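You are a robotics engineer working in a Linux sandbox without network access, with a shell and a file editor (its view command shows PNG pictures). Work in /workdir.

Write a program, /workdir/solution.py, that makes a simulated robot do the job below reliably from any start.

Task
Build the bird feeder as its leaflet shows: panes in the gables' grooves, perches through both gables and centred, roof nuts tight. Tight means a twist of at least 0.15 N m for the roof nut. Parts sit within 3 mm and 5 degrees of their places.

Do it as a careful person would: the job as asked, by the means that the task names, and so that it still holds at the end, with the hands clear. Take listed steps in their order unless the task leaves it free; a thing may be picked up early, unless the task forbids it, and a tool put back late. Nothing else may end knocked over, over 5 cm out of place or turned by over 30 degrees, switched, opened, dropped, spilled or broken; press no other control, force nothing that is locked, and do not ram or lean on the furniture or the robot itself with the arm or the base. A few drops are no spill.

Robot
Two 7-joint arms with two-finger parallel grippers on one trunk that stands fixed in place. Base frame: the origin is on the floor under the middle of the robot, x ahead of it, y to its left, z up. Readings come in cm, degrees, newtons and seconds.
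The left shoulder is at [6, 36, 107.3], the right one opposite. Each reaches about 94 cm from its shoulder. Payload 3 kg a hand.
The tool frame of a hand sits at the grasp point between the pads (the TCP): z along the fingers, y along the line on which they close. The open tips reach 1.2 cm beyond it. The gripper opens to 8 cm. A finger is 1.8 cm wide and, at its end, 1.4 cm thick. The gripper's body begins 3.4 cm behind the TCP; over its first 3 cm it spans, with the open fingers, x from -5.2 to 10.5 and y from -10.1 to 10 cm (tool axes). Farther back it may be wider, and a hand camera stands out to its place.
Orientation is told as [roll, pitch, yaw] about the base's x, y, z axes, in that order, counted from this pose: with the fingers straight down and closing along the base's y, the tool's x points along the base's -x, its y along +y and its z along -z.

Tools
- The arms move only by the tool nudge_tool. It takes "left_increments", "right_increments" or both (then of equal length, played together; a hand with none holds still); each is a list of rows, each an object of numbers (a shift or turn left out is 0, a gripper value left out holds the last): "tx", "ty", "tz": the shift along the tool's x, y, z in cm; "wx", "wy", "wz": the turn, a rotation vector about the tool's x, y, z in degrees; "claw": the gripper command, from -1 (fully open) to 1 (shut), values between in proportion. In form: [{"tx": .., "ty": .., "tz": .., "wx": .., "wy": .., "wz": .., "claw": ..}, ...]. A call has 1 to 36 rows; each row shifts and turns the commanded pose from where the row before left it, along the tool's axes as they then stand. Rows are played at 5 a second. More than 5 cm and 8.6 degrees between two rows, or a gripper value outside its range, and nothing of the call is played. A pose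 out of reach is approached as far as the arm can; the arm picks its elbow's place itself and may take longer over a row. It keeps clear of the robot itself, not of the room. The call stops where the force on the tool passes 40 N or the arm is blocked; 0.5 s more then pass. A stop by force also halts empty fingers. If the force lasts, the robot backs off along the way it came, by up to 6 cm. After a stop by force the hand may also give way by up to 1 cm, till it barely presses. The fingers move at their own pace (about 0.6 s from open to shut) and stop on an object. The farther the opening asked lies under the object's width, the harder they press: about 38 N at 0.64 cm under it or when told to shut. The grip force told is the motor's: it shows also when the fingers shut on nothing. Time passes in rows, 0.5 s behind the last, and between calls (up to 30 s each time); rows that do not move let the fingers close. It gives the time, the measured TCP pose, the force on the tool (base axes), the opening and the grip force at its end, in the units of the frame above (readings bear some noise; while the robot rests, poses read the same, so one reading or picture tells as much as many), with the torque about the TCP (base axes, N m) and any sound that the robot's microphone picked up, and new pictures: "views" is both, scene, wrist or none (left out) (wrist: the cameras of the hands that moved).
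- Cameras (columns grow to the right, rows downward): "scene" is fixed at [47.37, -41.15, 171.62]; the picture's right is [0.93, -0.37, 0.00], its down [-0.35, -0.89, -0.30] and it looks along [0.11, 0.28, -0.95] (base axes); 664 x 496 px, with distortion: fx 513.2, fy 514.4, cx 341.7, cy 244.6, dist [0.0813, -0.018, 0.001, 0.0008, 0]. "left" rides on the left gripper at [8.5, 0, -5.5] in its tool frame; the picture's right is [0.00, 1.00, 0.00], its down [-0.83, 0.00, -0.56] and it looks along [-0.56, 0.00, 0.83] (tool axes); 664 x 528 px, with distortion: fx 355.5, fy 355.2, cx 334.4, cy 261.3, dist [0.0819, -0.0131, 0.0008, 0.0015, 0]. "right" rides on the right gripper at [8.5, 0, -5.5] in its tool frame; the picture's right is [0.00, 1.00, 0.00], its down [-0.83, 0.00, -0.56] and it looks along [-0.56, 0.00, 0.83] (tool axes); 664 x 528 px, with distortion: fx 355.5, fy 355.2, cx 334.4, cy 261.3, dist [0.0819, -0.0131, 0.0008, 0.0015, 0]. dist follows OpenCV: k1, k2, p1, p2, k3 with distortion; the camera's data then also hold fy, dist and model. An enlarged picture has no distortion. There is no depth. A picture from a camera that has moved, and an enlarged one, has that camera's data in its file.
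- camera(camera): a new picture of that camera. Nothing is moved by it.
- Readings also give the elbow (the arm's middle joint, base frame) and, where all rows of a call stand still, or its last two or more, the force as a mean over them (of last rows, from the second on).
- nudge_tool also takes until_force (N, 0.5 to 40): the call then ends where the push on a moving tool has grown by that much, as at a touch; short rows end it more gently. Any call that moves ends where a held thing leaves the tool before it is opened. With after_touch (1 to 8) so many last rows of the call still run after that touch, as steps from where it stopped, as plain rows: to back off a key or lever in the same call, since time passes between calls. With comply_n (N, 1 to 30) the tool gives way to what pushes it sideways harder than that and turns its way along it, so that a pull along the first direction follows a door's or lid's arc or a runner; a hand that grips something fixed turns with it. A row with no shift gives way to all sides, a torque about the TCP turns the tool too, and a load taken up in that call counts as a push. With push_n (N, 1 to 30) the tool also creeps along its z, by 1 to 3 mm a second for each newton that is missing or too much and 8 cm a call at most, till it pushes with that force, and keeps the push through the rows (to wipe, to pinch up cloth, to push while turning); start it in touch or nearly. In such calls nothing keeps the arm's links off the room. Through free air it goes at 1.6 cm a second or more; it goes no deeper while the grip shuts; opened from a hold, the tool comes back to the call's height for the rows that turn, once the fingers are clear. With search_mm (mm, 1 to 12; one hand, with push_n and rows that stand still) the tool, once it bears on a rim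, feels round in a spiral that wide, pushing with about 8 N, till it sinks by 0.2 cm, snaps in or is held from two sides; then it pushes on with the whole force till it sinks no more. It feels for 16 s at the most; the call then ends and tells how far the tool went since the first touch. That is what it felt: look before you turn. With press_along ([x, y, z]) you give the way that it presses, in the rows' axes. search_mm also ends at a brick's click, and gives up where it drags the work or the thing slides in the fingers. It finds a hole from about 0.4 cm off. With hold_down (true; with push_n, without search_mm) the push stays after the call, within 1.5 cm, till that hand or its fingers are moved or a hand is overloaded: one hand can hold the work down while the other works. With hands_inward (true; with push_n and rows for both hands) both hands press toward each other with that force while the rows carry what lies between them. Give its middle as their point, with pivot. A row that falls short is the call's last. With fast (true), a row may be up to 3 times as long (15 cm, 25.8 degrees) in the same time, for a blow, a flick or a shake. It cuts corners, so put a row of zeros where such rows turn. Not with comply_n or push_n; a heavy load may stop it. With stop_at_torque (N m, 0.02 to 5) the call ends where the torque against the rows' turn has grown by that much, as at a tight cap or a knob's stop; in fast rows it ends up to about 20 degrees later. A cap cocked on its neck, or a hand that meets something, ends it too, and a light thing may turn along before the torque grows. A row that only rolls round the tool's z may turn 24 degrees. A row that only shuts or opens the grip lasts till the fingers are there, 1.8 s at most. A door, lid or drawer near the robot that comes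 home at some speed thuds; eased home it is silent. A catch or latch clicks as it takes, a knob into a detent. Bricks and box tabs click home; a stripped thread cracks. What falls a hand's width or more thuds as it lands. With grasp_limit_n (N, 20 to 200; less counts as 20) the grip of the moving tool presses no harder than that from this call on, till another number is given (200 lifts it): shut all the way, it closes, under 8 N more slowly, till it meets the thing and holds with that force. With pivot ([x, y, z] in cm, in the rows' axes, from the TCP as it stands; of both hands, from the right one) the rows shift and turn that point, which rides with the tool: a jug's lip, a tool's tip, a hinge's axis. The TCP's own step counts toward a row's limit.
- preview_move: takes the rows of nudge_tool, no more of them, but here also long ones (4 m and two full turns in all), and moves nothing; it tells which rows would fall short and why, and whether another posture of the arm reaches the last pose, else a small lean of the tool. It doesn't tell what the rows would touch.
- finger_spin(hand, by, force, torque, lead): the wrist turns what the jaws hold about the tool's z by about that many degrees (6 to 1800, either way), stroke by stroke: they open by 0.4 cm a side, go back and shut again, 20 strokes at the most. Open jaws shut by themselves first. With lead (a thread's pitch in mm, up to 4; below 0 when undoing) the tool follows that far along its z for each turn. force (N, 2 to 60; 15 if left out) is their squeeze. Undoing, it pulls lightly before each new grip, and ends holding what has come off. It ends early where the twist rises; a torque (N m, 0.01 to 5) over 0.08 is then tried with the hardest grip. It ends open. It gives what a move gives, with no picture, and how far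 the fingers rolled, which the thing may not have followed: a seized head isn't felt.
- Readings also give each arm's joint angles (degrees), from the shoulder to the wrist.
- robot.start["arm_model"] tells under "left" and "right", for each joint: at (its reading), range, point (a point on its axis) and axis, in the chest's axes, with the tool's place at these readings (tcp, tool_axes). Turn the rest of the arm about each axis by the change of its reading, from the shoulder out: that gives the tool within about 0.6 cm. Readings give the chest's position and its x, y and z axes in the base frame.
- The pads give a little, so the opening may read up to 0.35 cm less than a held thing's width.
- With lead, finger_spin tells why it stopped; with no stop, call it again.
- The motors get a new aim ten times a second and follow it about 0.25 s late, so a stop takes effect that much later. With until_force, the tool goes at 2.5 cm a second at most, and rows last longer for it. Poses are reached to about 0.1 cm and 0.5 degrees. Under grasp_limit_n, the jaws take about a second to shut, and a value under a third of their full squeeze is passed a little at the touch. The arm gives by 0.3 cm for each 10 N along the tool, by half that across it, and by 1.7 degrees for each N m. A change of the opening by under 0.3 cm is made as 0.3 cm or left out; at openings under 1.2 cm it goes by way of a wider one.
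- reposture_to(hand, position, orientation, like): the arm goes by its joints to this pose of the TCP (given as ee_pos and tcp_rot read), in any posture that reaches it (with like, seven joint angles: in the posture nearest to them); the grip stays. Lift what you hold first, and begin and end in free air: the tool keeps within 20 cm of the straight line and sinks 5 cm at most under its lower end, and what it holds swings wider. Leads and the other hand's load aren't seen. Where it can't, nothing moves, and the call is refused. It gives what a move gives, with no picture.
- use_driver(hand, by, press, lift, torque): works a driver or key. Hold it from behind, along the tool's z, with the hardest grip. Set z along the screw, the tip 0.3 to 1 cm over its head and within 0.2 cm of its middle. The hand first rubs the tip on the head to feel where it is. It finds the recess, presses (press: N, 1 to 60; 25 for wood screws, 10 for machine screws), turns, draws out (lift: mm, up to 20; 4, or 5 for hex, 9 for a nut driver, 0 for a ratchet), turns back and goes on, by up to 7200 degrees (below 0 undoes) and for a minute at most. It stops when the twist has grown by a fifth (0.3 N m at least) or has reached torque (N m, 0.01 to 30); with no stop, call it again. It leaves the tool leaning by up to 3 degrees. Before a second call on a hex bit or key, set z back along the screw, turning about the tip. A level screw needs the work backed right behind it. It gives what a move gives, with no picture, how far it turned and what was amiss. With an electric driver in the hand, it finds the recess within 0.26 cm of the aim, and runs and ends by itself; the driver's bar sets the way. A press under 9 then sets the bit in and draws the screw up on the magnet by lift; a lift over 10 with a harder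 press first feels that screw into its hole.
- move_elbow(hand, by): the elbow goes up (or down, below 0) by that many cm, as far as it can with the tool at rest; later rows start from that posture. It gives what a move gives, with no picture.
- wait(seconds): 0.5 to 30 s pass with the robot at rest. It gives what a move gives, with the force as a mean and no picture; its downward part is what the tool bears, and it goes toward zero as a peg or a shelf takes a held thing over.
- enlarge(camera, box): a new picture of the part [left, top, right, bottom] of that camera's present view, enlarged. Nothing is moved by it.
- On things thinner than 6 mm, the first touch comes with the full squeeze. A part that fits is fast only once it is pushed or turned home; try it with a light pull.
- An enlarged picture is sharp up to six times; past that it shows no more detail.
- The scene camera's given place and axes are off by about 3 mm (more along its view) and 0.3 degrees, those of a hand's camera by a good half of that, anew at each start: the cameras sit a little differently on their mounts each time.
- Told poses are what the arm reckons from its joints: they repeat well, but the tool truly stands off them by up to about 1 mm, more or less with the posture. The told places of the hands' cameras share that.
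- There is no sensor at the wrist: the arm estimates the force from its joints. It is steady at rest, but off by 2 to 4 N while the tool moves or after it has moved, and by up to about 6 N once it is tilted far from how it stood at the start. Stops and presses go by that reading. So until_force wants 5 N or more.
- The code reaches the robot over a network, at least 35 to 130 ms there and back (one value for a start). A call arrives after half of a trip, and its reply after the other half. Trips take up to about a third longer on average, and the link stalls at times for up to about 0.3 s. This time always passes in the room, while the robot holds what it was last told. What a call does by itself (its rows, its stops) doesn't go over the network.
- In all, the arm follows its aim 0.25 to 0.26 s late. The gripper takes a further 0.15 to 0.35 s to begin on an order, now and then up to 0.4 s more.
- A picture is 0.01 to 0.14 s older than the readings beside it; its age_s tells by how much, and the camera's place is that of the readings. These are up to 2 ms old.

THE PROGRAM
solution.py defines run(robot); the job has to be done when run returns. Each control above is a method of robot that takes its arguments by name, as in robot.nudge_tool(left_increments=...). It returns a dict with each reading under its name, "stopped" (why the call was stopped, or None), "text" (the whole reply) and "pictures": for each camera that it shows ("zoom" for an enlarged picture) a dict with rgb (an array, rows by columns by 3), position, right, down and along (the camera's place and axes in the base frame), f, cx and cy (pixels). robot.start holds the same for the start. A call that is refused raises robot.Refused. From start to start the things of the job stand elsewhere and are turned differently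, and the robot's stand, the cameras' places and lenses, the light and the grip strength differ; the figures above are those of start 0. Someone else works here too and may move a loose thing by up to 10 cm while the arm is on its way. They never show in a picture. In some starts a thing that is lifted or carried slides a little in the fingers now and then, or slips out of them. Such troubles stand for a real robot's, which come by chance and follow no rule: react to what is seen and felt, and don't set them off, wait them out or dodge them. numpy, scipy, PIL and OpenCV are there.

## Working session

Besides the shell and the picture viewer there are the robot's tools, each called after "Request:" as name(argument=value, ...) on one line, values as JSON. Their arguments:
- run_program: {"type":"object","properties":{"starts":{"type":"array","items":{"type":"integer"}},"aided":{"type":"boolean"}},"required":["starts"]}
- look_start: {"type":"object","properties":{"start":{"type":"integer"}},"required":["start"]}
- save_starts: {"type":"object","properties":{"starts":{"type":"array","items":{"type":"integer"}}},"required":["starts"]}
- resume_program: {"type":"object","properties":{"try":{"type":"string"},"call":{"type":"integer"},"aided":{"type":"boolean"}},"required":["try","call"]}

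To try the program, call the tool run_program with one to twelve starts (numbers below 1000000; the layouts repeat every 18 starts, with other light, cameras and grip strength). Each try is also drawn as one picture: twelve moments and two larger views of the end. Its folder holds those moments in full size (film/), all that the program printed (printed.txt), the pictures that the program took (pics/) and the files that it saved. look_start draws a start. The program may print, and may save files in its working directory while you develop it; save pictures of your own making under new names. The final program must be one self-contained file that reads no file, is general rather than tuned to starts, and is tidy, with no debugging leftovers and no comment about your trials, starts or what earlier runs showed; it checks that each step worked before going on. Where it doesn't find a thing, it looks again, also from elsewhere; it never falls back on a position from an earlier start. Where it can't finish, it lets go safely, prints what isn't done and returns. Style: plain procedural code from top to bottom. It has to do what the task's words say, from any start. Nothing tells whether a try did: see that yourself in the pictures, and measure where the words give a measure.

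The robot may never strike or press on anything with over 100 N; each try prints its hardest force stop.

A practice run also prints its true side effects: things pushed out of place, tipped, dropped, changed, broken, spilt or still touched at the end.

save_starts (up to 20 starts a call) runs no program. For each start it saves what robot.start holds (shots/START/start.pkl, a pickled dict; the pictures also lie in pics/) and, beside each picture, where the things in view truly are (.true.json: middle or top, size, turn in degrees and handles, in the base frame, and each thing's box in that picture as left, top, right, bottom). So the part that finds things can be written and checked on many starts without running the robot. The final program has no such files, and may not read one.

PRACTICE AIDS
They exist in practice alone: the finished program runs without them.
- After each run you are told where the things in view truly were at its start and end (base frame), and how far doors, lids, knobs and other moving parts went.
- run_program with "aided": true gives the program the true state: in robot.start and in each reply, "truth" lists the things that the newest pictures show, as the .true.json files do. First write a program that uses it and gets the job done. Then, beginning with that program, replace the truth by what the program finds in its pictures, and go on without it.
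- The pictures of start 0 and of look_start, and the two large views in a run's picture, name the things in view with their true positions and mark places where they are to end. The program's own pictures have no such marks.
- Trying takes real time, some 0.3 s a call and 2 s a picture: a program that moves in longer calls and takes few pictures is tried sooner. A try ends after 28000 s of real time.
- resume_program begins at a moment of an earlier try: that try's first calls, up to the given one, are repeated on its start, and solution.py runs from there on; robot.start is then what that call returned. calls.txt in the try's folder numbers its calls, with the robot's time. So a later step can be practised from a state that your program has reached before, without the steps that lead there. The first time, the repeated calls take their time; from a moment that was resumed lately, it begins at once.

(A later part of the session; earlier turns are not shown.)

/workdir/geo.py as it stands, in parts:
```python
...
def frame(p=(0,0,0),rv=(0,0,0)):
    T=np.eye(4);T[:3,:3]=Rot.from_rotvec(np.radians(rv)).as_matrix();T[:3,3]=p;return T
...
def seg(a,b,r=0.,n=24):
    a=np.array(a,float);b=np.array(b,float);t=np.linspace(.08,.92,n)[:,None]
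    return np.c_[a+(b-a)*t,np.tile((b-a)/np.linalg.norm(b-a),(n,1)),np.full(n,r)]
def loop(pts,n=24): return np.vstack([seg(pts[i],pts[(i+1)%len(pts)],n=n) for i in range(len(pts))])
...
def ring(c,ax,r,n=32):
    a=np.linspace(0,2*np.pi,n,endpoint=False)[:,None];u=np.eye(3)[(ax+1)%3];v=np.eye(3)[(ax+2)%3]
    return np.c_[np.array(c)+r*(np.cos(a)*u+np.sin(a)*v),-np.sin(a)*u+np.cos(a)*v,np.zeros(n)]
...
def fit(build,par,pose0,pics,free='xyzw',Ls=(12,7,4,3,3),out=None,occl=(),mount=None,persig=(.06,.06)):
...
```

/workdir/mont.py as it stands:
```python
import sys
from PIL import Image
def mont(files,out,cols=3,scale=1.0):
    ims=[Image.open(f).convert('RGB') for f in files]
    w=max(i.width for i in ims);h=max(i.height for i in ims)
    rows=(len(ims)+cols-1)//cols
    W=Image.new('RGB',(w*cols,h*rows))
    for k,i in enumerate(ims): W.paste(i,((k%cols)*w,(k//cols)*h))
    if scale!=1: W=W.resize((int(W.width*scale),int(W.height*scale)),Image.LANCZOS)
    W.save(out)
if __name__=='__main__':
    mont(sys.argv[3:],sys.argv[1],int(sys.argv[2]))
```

View /workdir/pics/a.png

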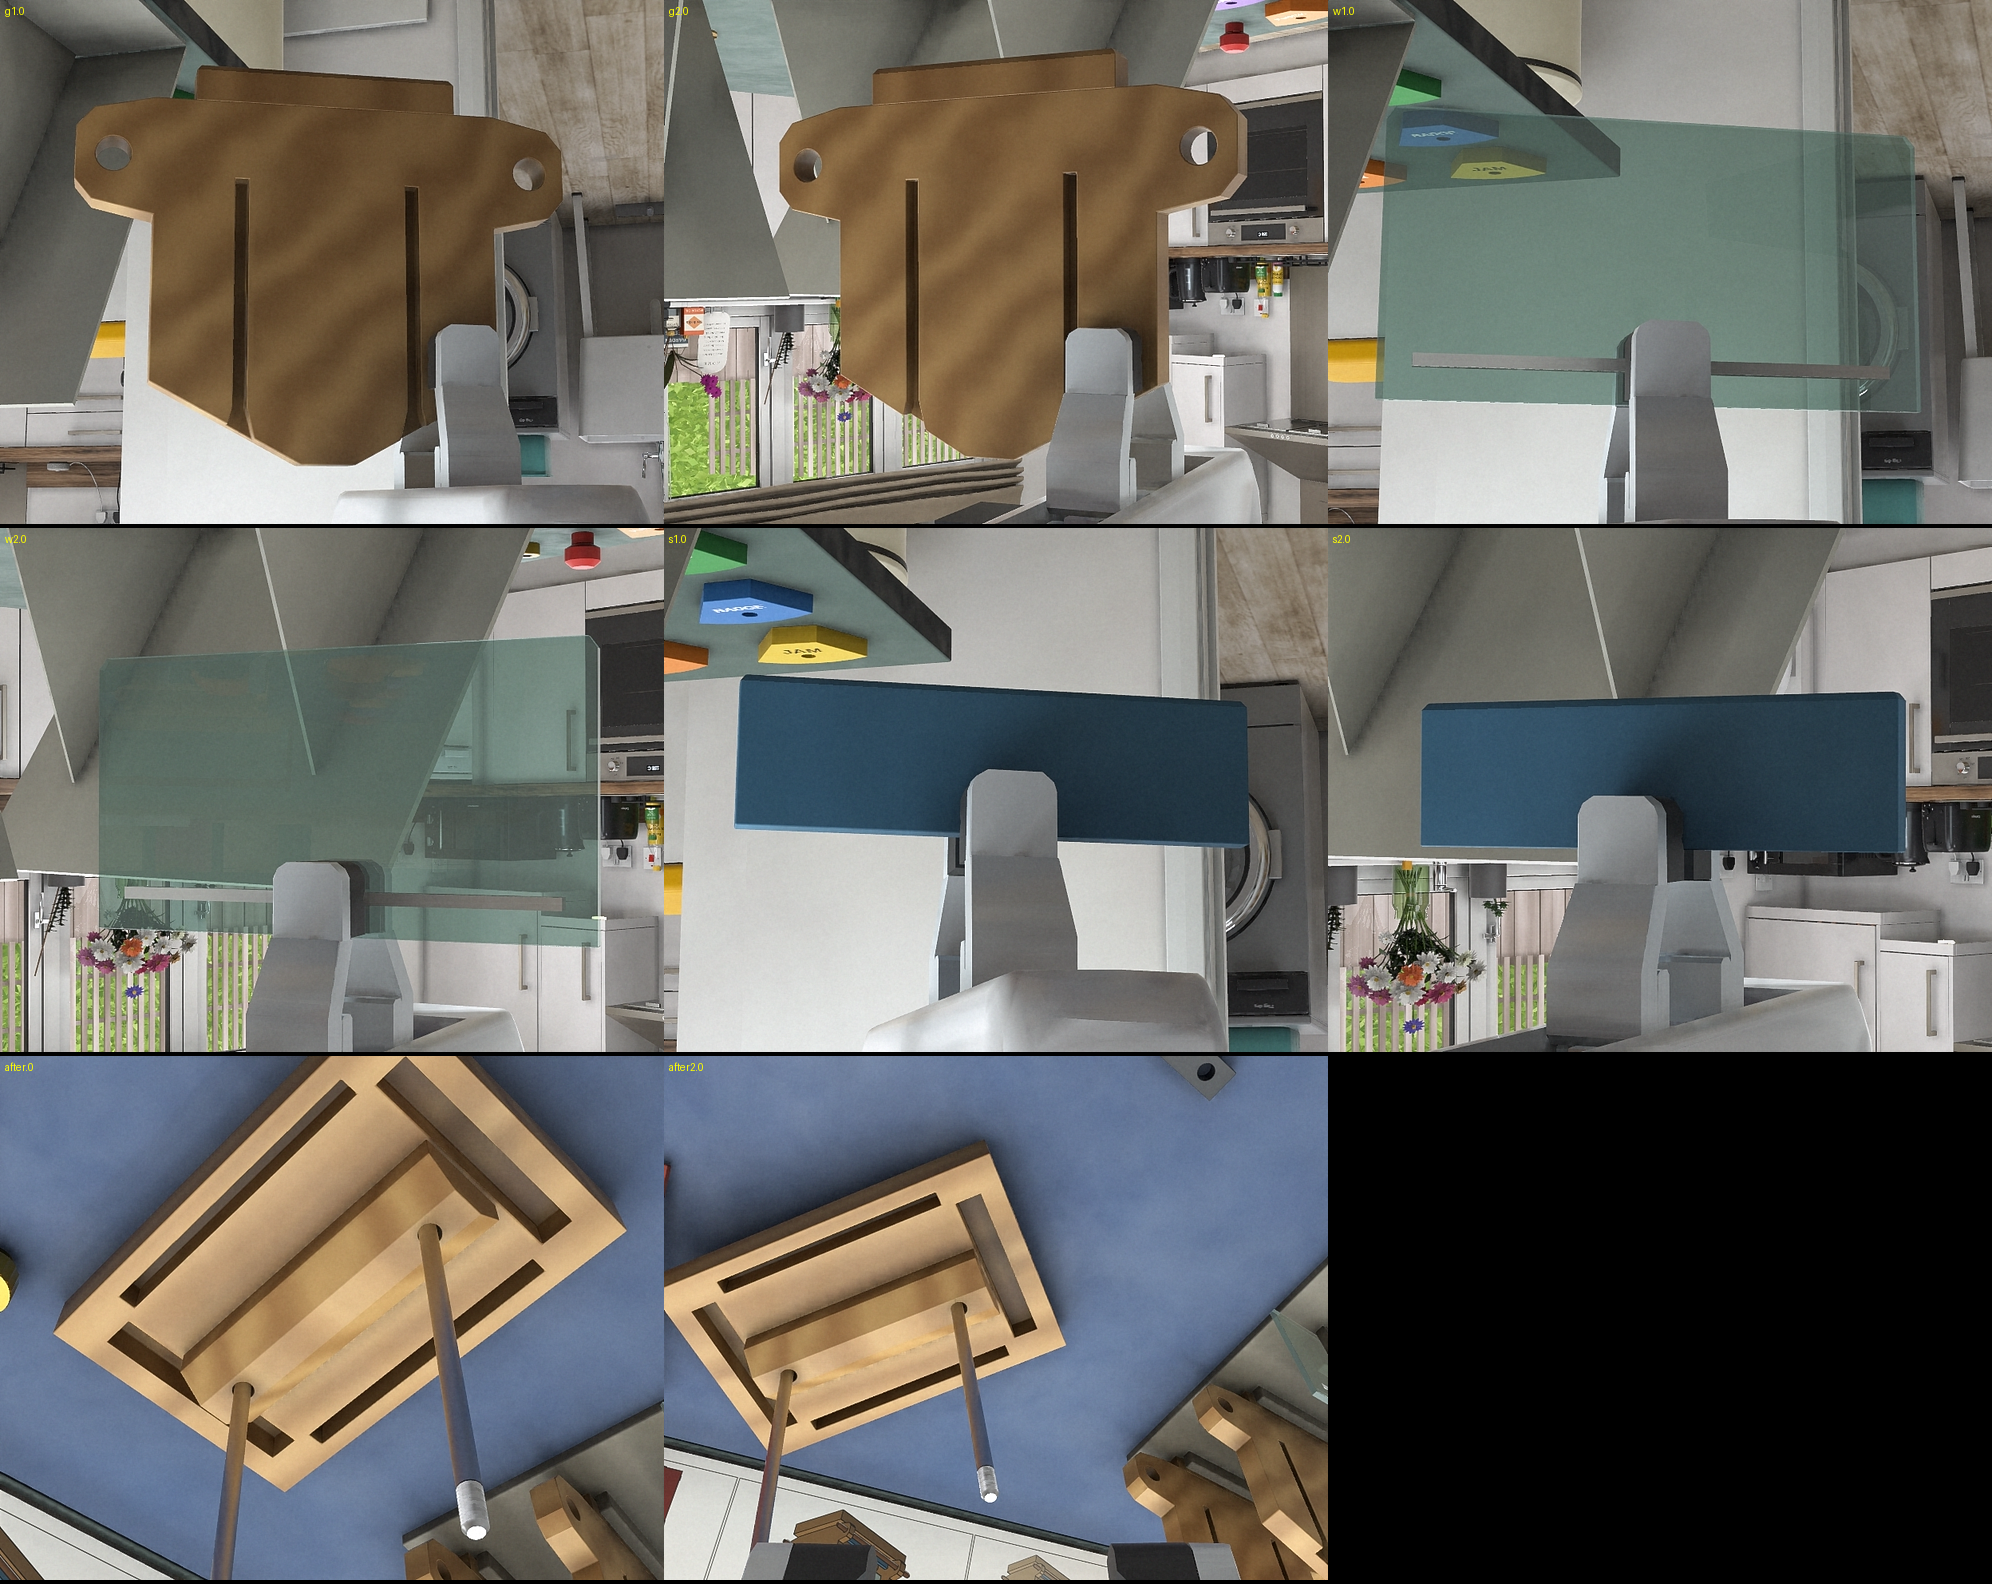

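View /workdir/pics/b.png

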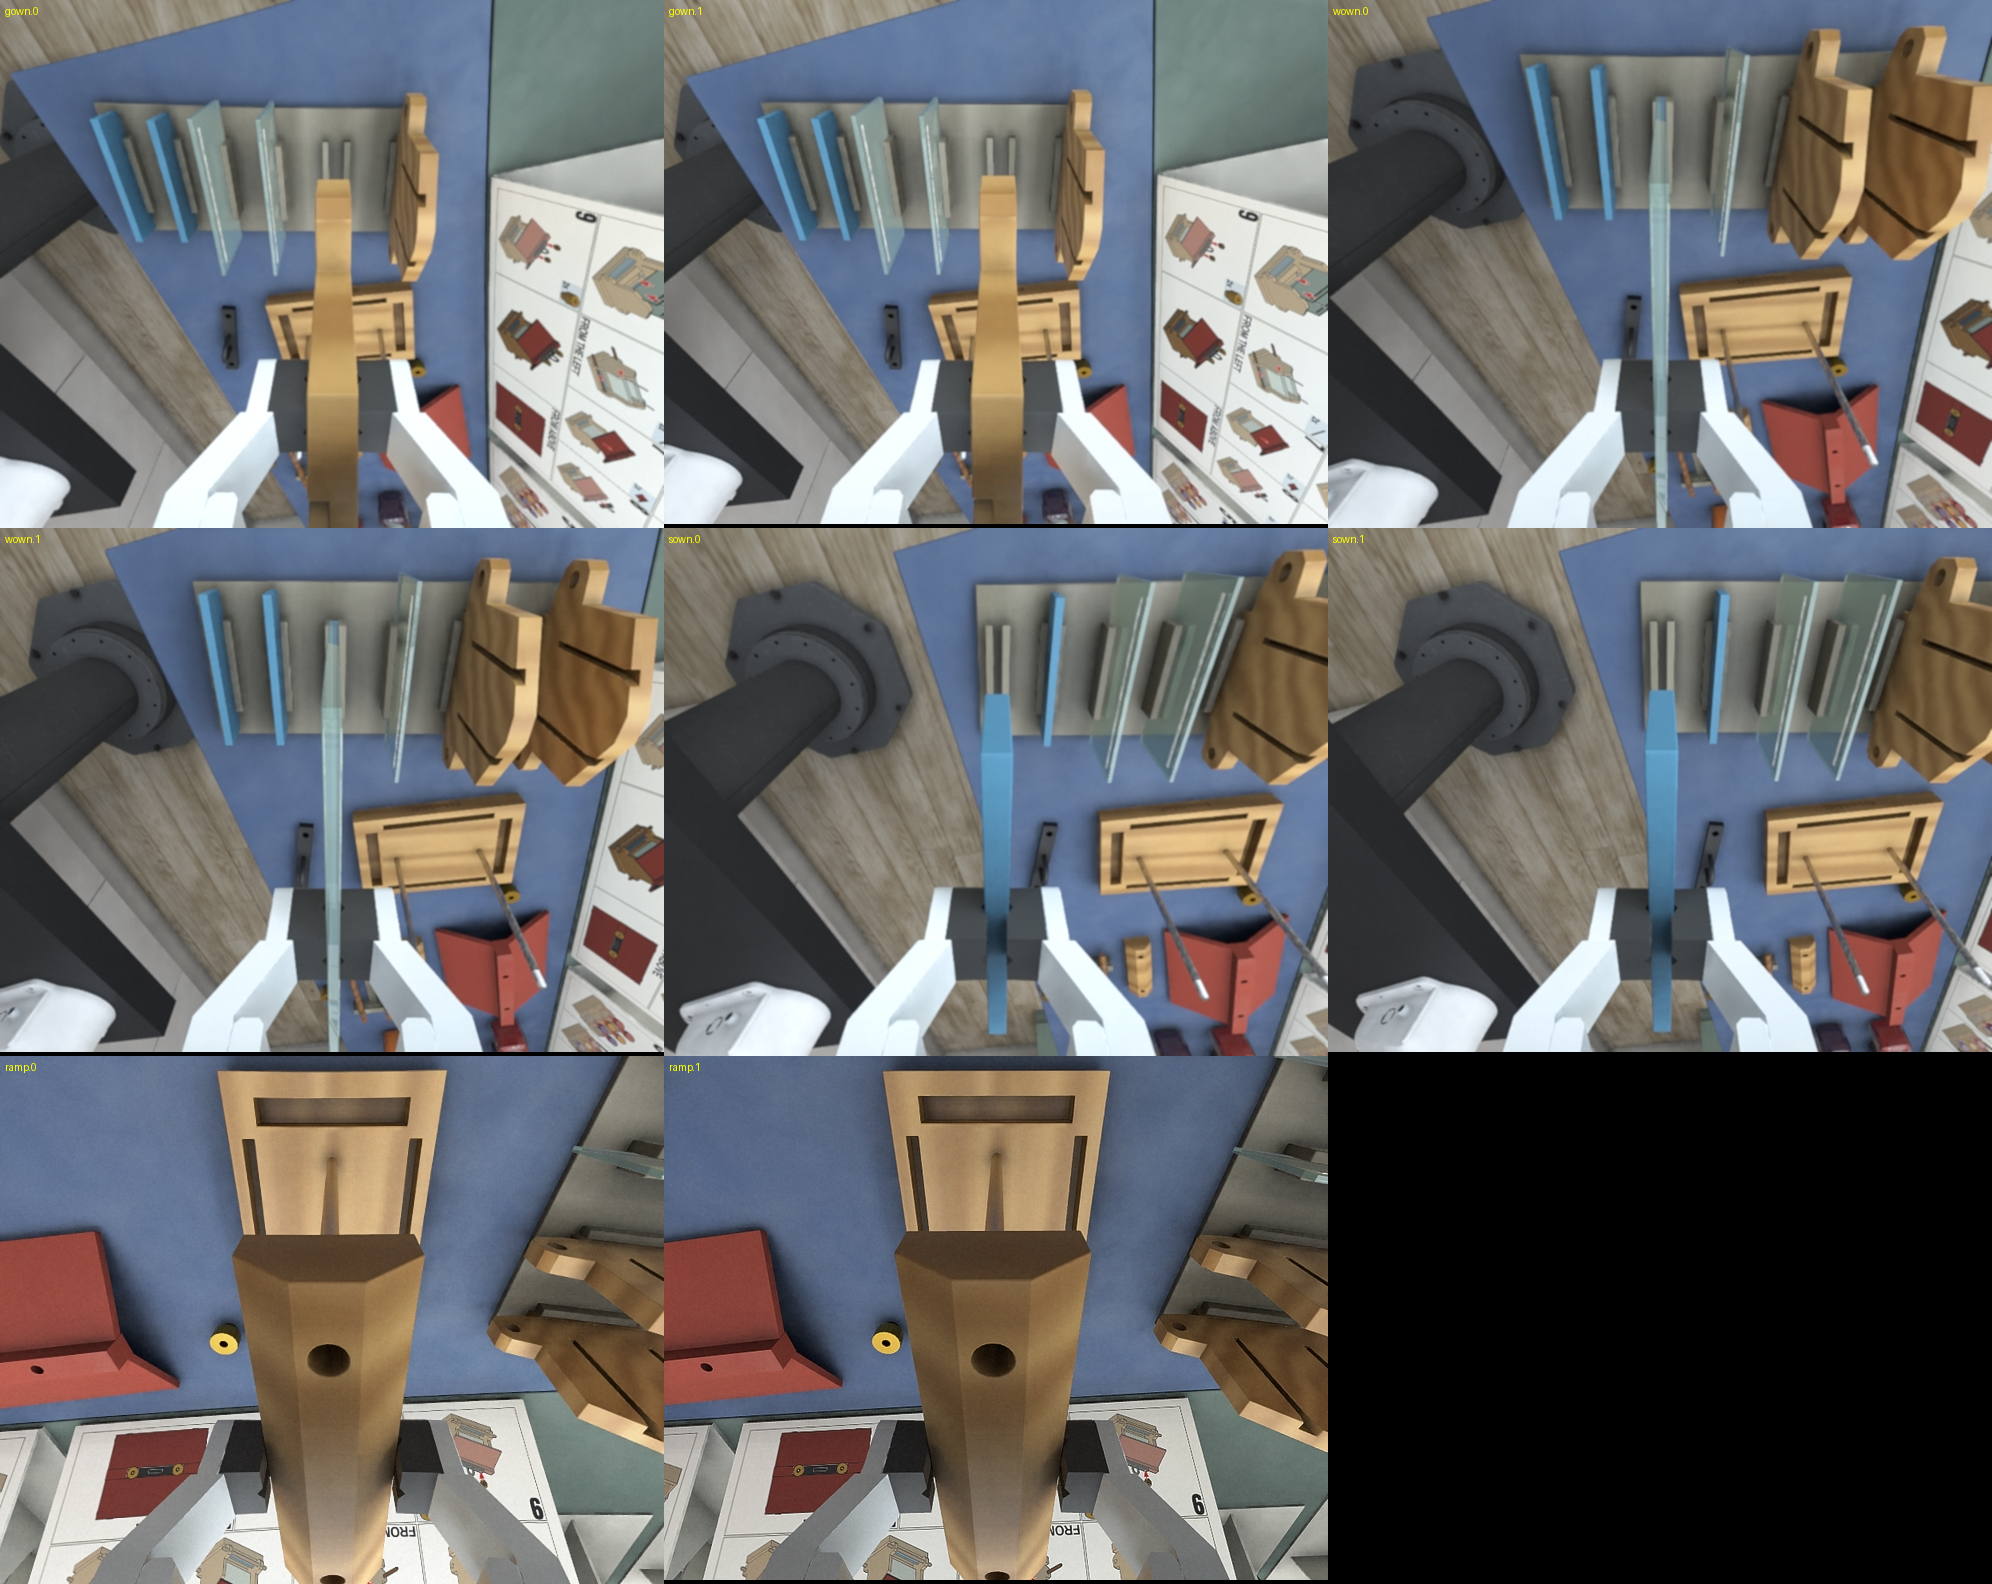

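```bash
cd /workdir; cat > geo2.py <<'E'
from geo import *
D=pickle.load(open('runs/004_start1/shots.pkl','rb'));D2=pickle.load(open('runs/007_start1/shots.pkl','rb'))
def P(*ns,D=D): return [D[n.split('.')[0]]['pics'][int(n.split('.')[1])] for n in ns]
def gable(c,ty,tz,e1,e2y,e2z,e3z,e4z,e5y,e5z,sy,e6z,sz,py,hy,hz,hr,gy,gw,gz,H=11.9,ey=7.5):
    half=[(ty,tz),(e1,tz),(e2y,e2z),(ey,e3z),(ey,e4z),(e5y,e5z),(sy,e6z),(sy,sz),(py,H)]
    prof=half+[(-y,z) for y,z in half[::-1]]
    E=[loop([(-.6,y,z) for y,z in prof],12),loop([(-.6,-ty,c),(-.6,ty,c),(-.6,ty,tz),(-.6,-ty,tz)],12),seg((-.6+c,-ty+c,0),(-.6+c,ty-c,0))]
    for s in (-1,1): E+=[ring((-.6,s*hy,hz),0,hr),seg((-.6,s*gy-gw,gz),(-.6,s*gy-gw,7.5)),seg((-.6,s*gy+gw,gz),(-.6,s*gy+gw,7.5)),seg((-.6,s*gy-gw,gz),(-.6,s*gy+gw,gz),n=6)]
    return np.vstack(E),[]
r=D2['g1']['read'];R=Rot.from_euler('xyz',r['left_tcp_rot'],degrees=True).as_matrix()@np.diag([-1,1,-1.]);Tt=np.eye(4);Tt[:3,:3]=R;Tt[:3,3]=r['left_ee_pos']
G=frame((0,3.9,9.2),(0,0,-90))@frame(rv=(0,180,0))
def inhand(z,y=0): return Tt0(z)@np.linalg.inv(frame((0,y,z),(0,0,-90))@frame(rv=(0,180,0)))
def Tl(n):
    r=D2[n]['read'];T=np.eye(4);T[:3,:3]=Rot.from_euler('xyz',r['left_tcp_rot'],degrees=True).as_matrix()@np.diag([-1,1,-1.]);T[:3,3]=r['left_ee_pos'];return T
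def held(n,y,z): return Tl(n)@np.linalg.inv(frame((0,y,z),(0,0,-90))@frame(rv=(0,180,0)))
# the camera sees the grooved side
T=fit(gable,dict(c=.12,ty=4,tz=1,e1=5.15,e2y=6.9,e2z=1.35,e3z=2,e4z=3.8,e5y=6.9,e5z=4.45,sy=5.15,e6z=4.75,sz=9.6,py=.8,hy=6.4,hz=2.9,hr=.54,gy=2.6,gw=.2,gz=3.53),held('g1',3.9,9.2),P('g1.0','g2.0',D=D2),free='xyzt',Ls=(16,12,7,4,3),out='pics/a.png',persig=(.1,.1))
print(np.linalg.inv(held('g1',3.9,9.2))@T)
def fence(c,H,L=5.5,t=.3):
    return np.vstack([loop([(-t,-L,c),(-t,L,c),(-t,L,H),(-t,-L,H)]),seg((-t+c,-L+c,0),(-t+c,L-c,0))]),[]
T=fit(fence,dict(c=.12,H=3.2),held('s1',0,3.35),P('s1.0','s2.0',D=D2),free='xyzt',Ls=(20,12,7,4,3),out='pics/b.png',persig=(.1,.1));print(np.linalg.inv(held('s1',0,3.35))@T)
def pane(cy,cz,H,sl,s0,s1,L=6.6,t=.15):
    return np.vstack([loop([(-t,-L+cy,0),(-t,L-cy,0),(-t,L,cz),(-t,L,H),(-t,-L,H),(-t,-L,cz)]),loop([(-t-.01,-sl,s0),(-t-.01,sl,s0),(-t-.01,sl,s1),(-t-.01,-sl,s1)])]),[]
T=fit(pane,dict(cy=.25,cz=.35,H=7,sl=5.8,s0=5.9,s1=6.2),held('w1',0,6.4),P('w1.0','w2.0',D=D2),free='xyzt',Ls=(12,7,4,3),out='pics/c.png',persig=(.1,.1));print(np.linalg.inv(held('w1',0,6.4))@T)
fit(perch,dict(r=.45,rt=.3,tl=.5),frame((54.5,-39.15,75.62),(0,0,-92)),P('p1.0','p2.0','p2.1'),out='pics/d.png')
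fit(nut,dict(H=1.9,r=1.05,hr=.335,rk=1.1,rb=.75,hb=.6),frame((49.98,-39.22,74)),P('n1.0','n2.0'),Ls=(30,20,12,7,4),free='xy',out='pics/e.png',persig=(.03,.03))
E
python3 geo2.py;  python3 mont.py pics/f.png 1 pics/a.png pics/b.png pics/c.png pics/e.png
```

```text
{'c': -0.0, 'ty': 4.0, 'tz': 1.099, 'e1': 5.201, 'e2y': 7.002, 'e2z': 1.511, 'e3z': 2.104, 'e4z': 3.682, 'e5y': 6.989, 'e5z': 4.293, 'sy': 5.198, 'e6z': 4.681, 'sz': 9.54, 'py': 0.778, 'hy': 6.405, 'hz': 2.886, 'hr': 0.527, 'gy': 2.599, 'gw': 0.208, 'gz': 3.516} pose [65.742  3.321 92.542] [ 0.211 -0.246 64.275] rms 0.3535391107774674
[[ 0.009 -0.026 -0.045  0.041  0.026 -0.001]
 [ 0.027  0.016  0.041 -0.031 -0.004  0.013]]
[[ 1.    -0.001 -0.002  0.041]
 [ 0.001  1.     0.001 -0.17 ]
 [ 0.002 -0.001  1.     0.029]
 [ 0.     0.     0.     1.   ]]
{'c': -0.0, 'H': 3.222} pose [62.081  4.852 96.083] [-0.314  0.727 62.441] rms 0.28493807037493796
[[ 0.027 -0.052  0.074 -0.011  0.007  0.086]
 [-0.051  0.061 -0.037 -0.051 -0.005 -0.092]]
[[ 0.999  0.029  0.013 -0.093]
 [-0.029  1.    -0.    -0.152]
 [-0.013  0.     1.     0.063]
 [ 0.     0.     0.     1.   ]]
{'cy': 0.21, 'cz': 0.274, 'H': 7.017, 'sl': 5.786, 's0': 5.915, 's1': 6.233} pose [62.177  4.954 92.585] [ 0.412 -0.609 64.225] rms 0.35361150005253317
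[[ 0.058 -0.036 -0.085  0.016  0.009 -0.036]
 [ 0.011  0.022  0.105  0.017  0.026  0.028]]
[[ 1.    -0.006 -0.012 -0.021]
 [ 0.006  1.     0.003 -0.151]
 [ 0.012 -0.003  1.    -0.024]
 [ 0.     0.     0.     1.   ]]
{'r': 0.446, 'rt': 0.299, 'tl': 0.5} pose [ 54.527 -39.128  75.61 ] [ -0.     -0.    -91.886] rms 0.3047929650539606
[[ 0.058  0.016 -0.073 -0.004  0.027  0.004]
 [ 0.007 -0.04   0.005  0.025  0.004 -0.004]
 [-0.006 -0.054 -0.001  0.02  -0.003 -0.001]]
{'H': 1.928, 'r': 1.049, 'hr': 0.335, 'rk': 1.099, 'rb': 0.727, 'hb': 0.598} pose [ 49.981 -39.211  74.   ] [-0.    -0.    -0.002] rms 0.3833077446981939
[[-0.009 -0.006  0.013  0.008  0.01   0.019]
 [-0.002 -0.011 -0.014  0.001  0.055  0.004]]
```

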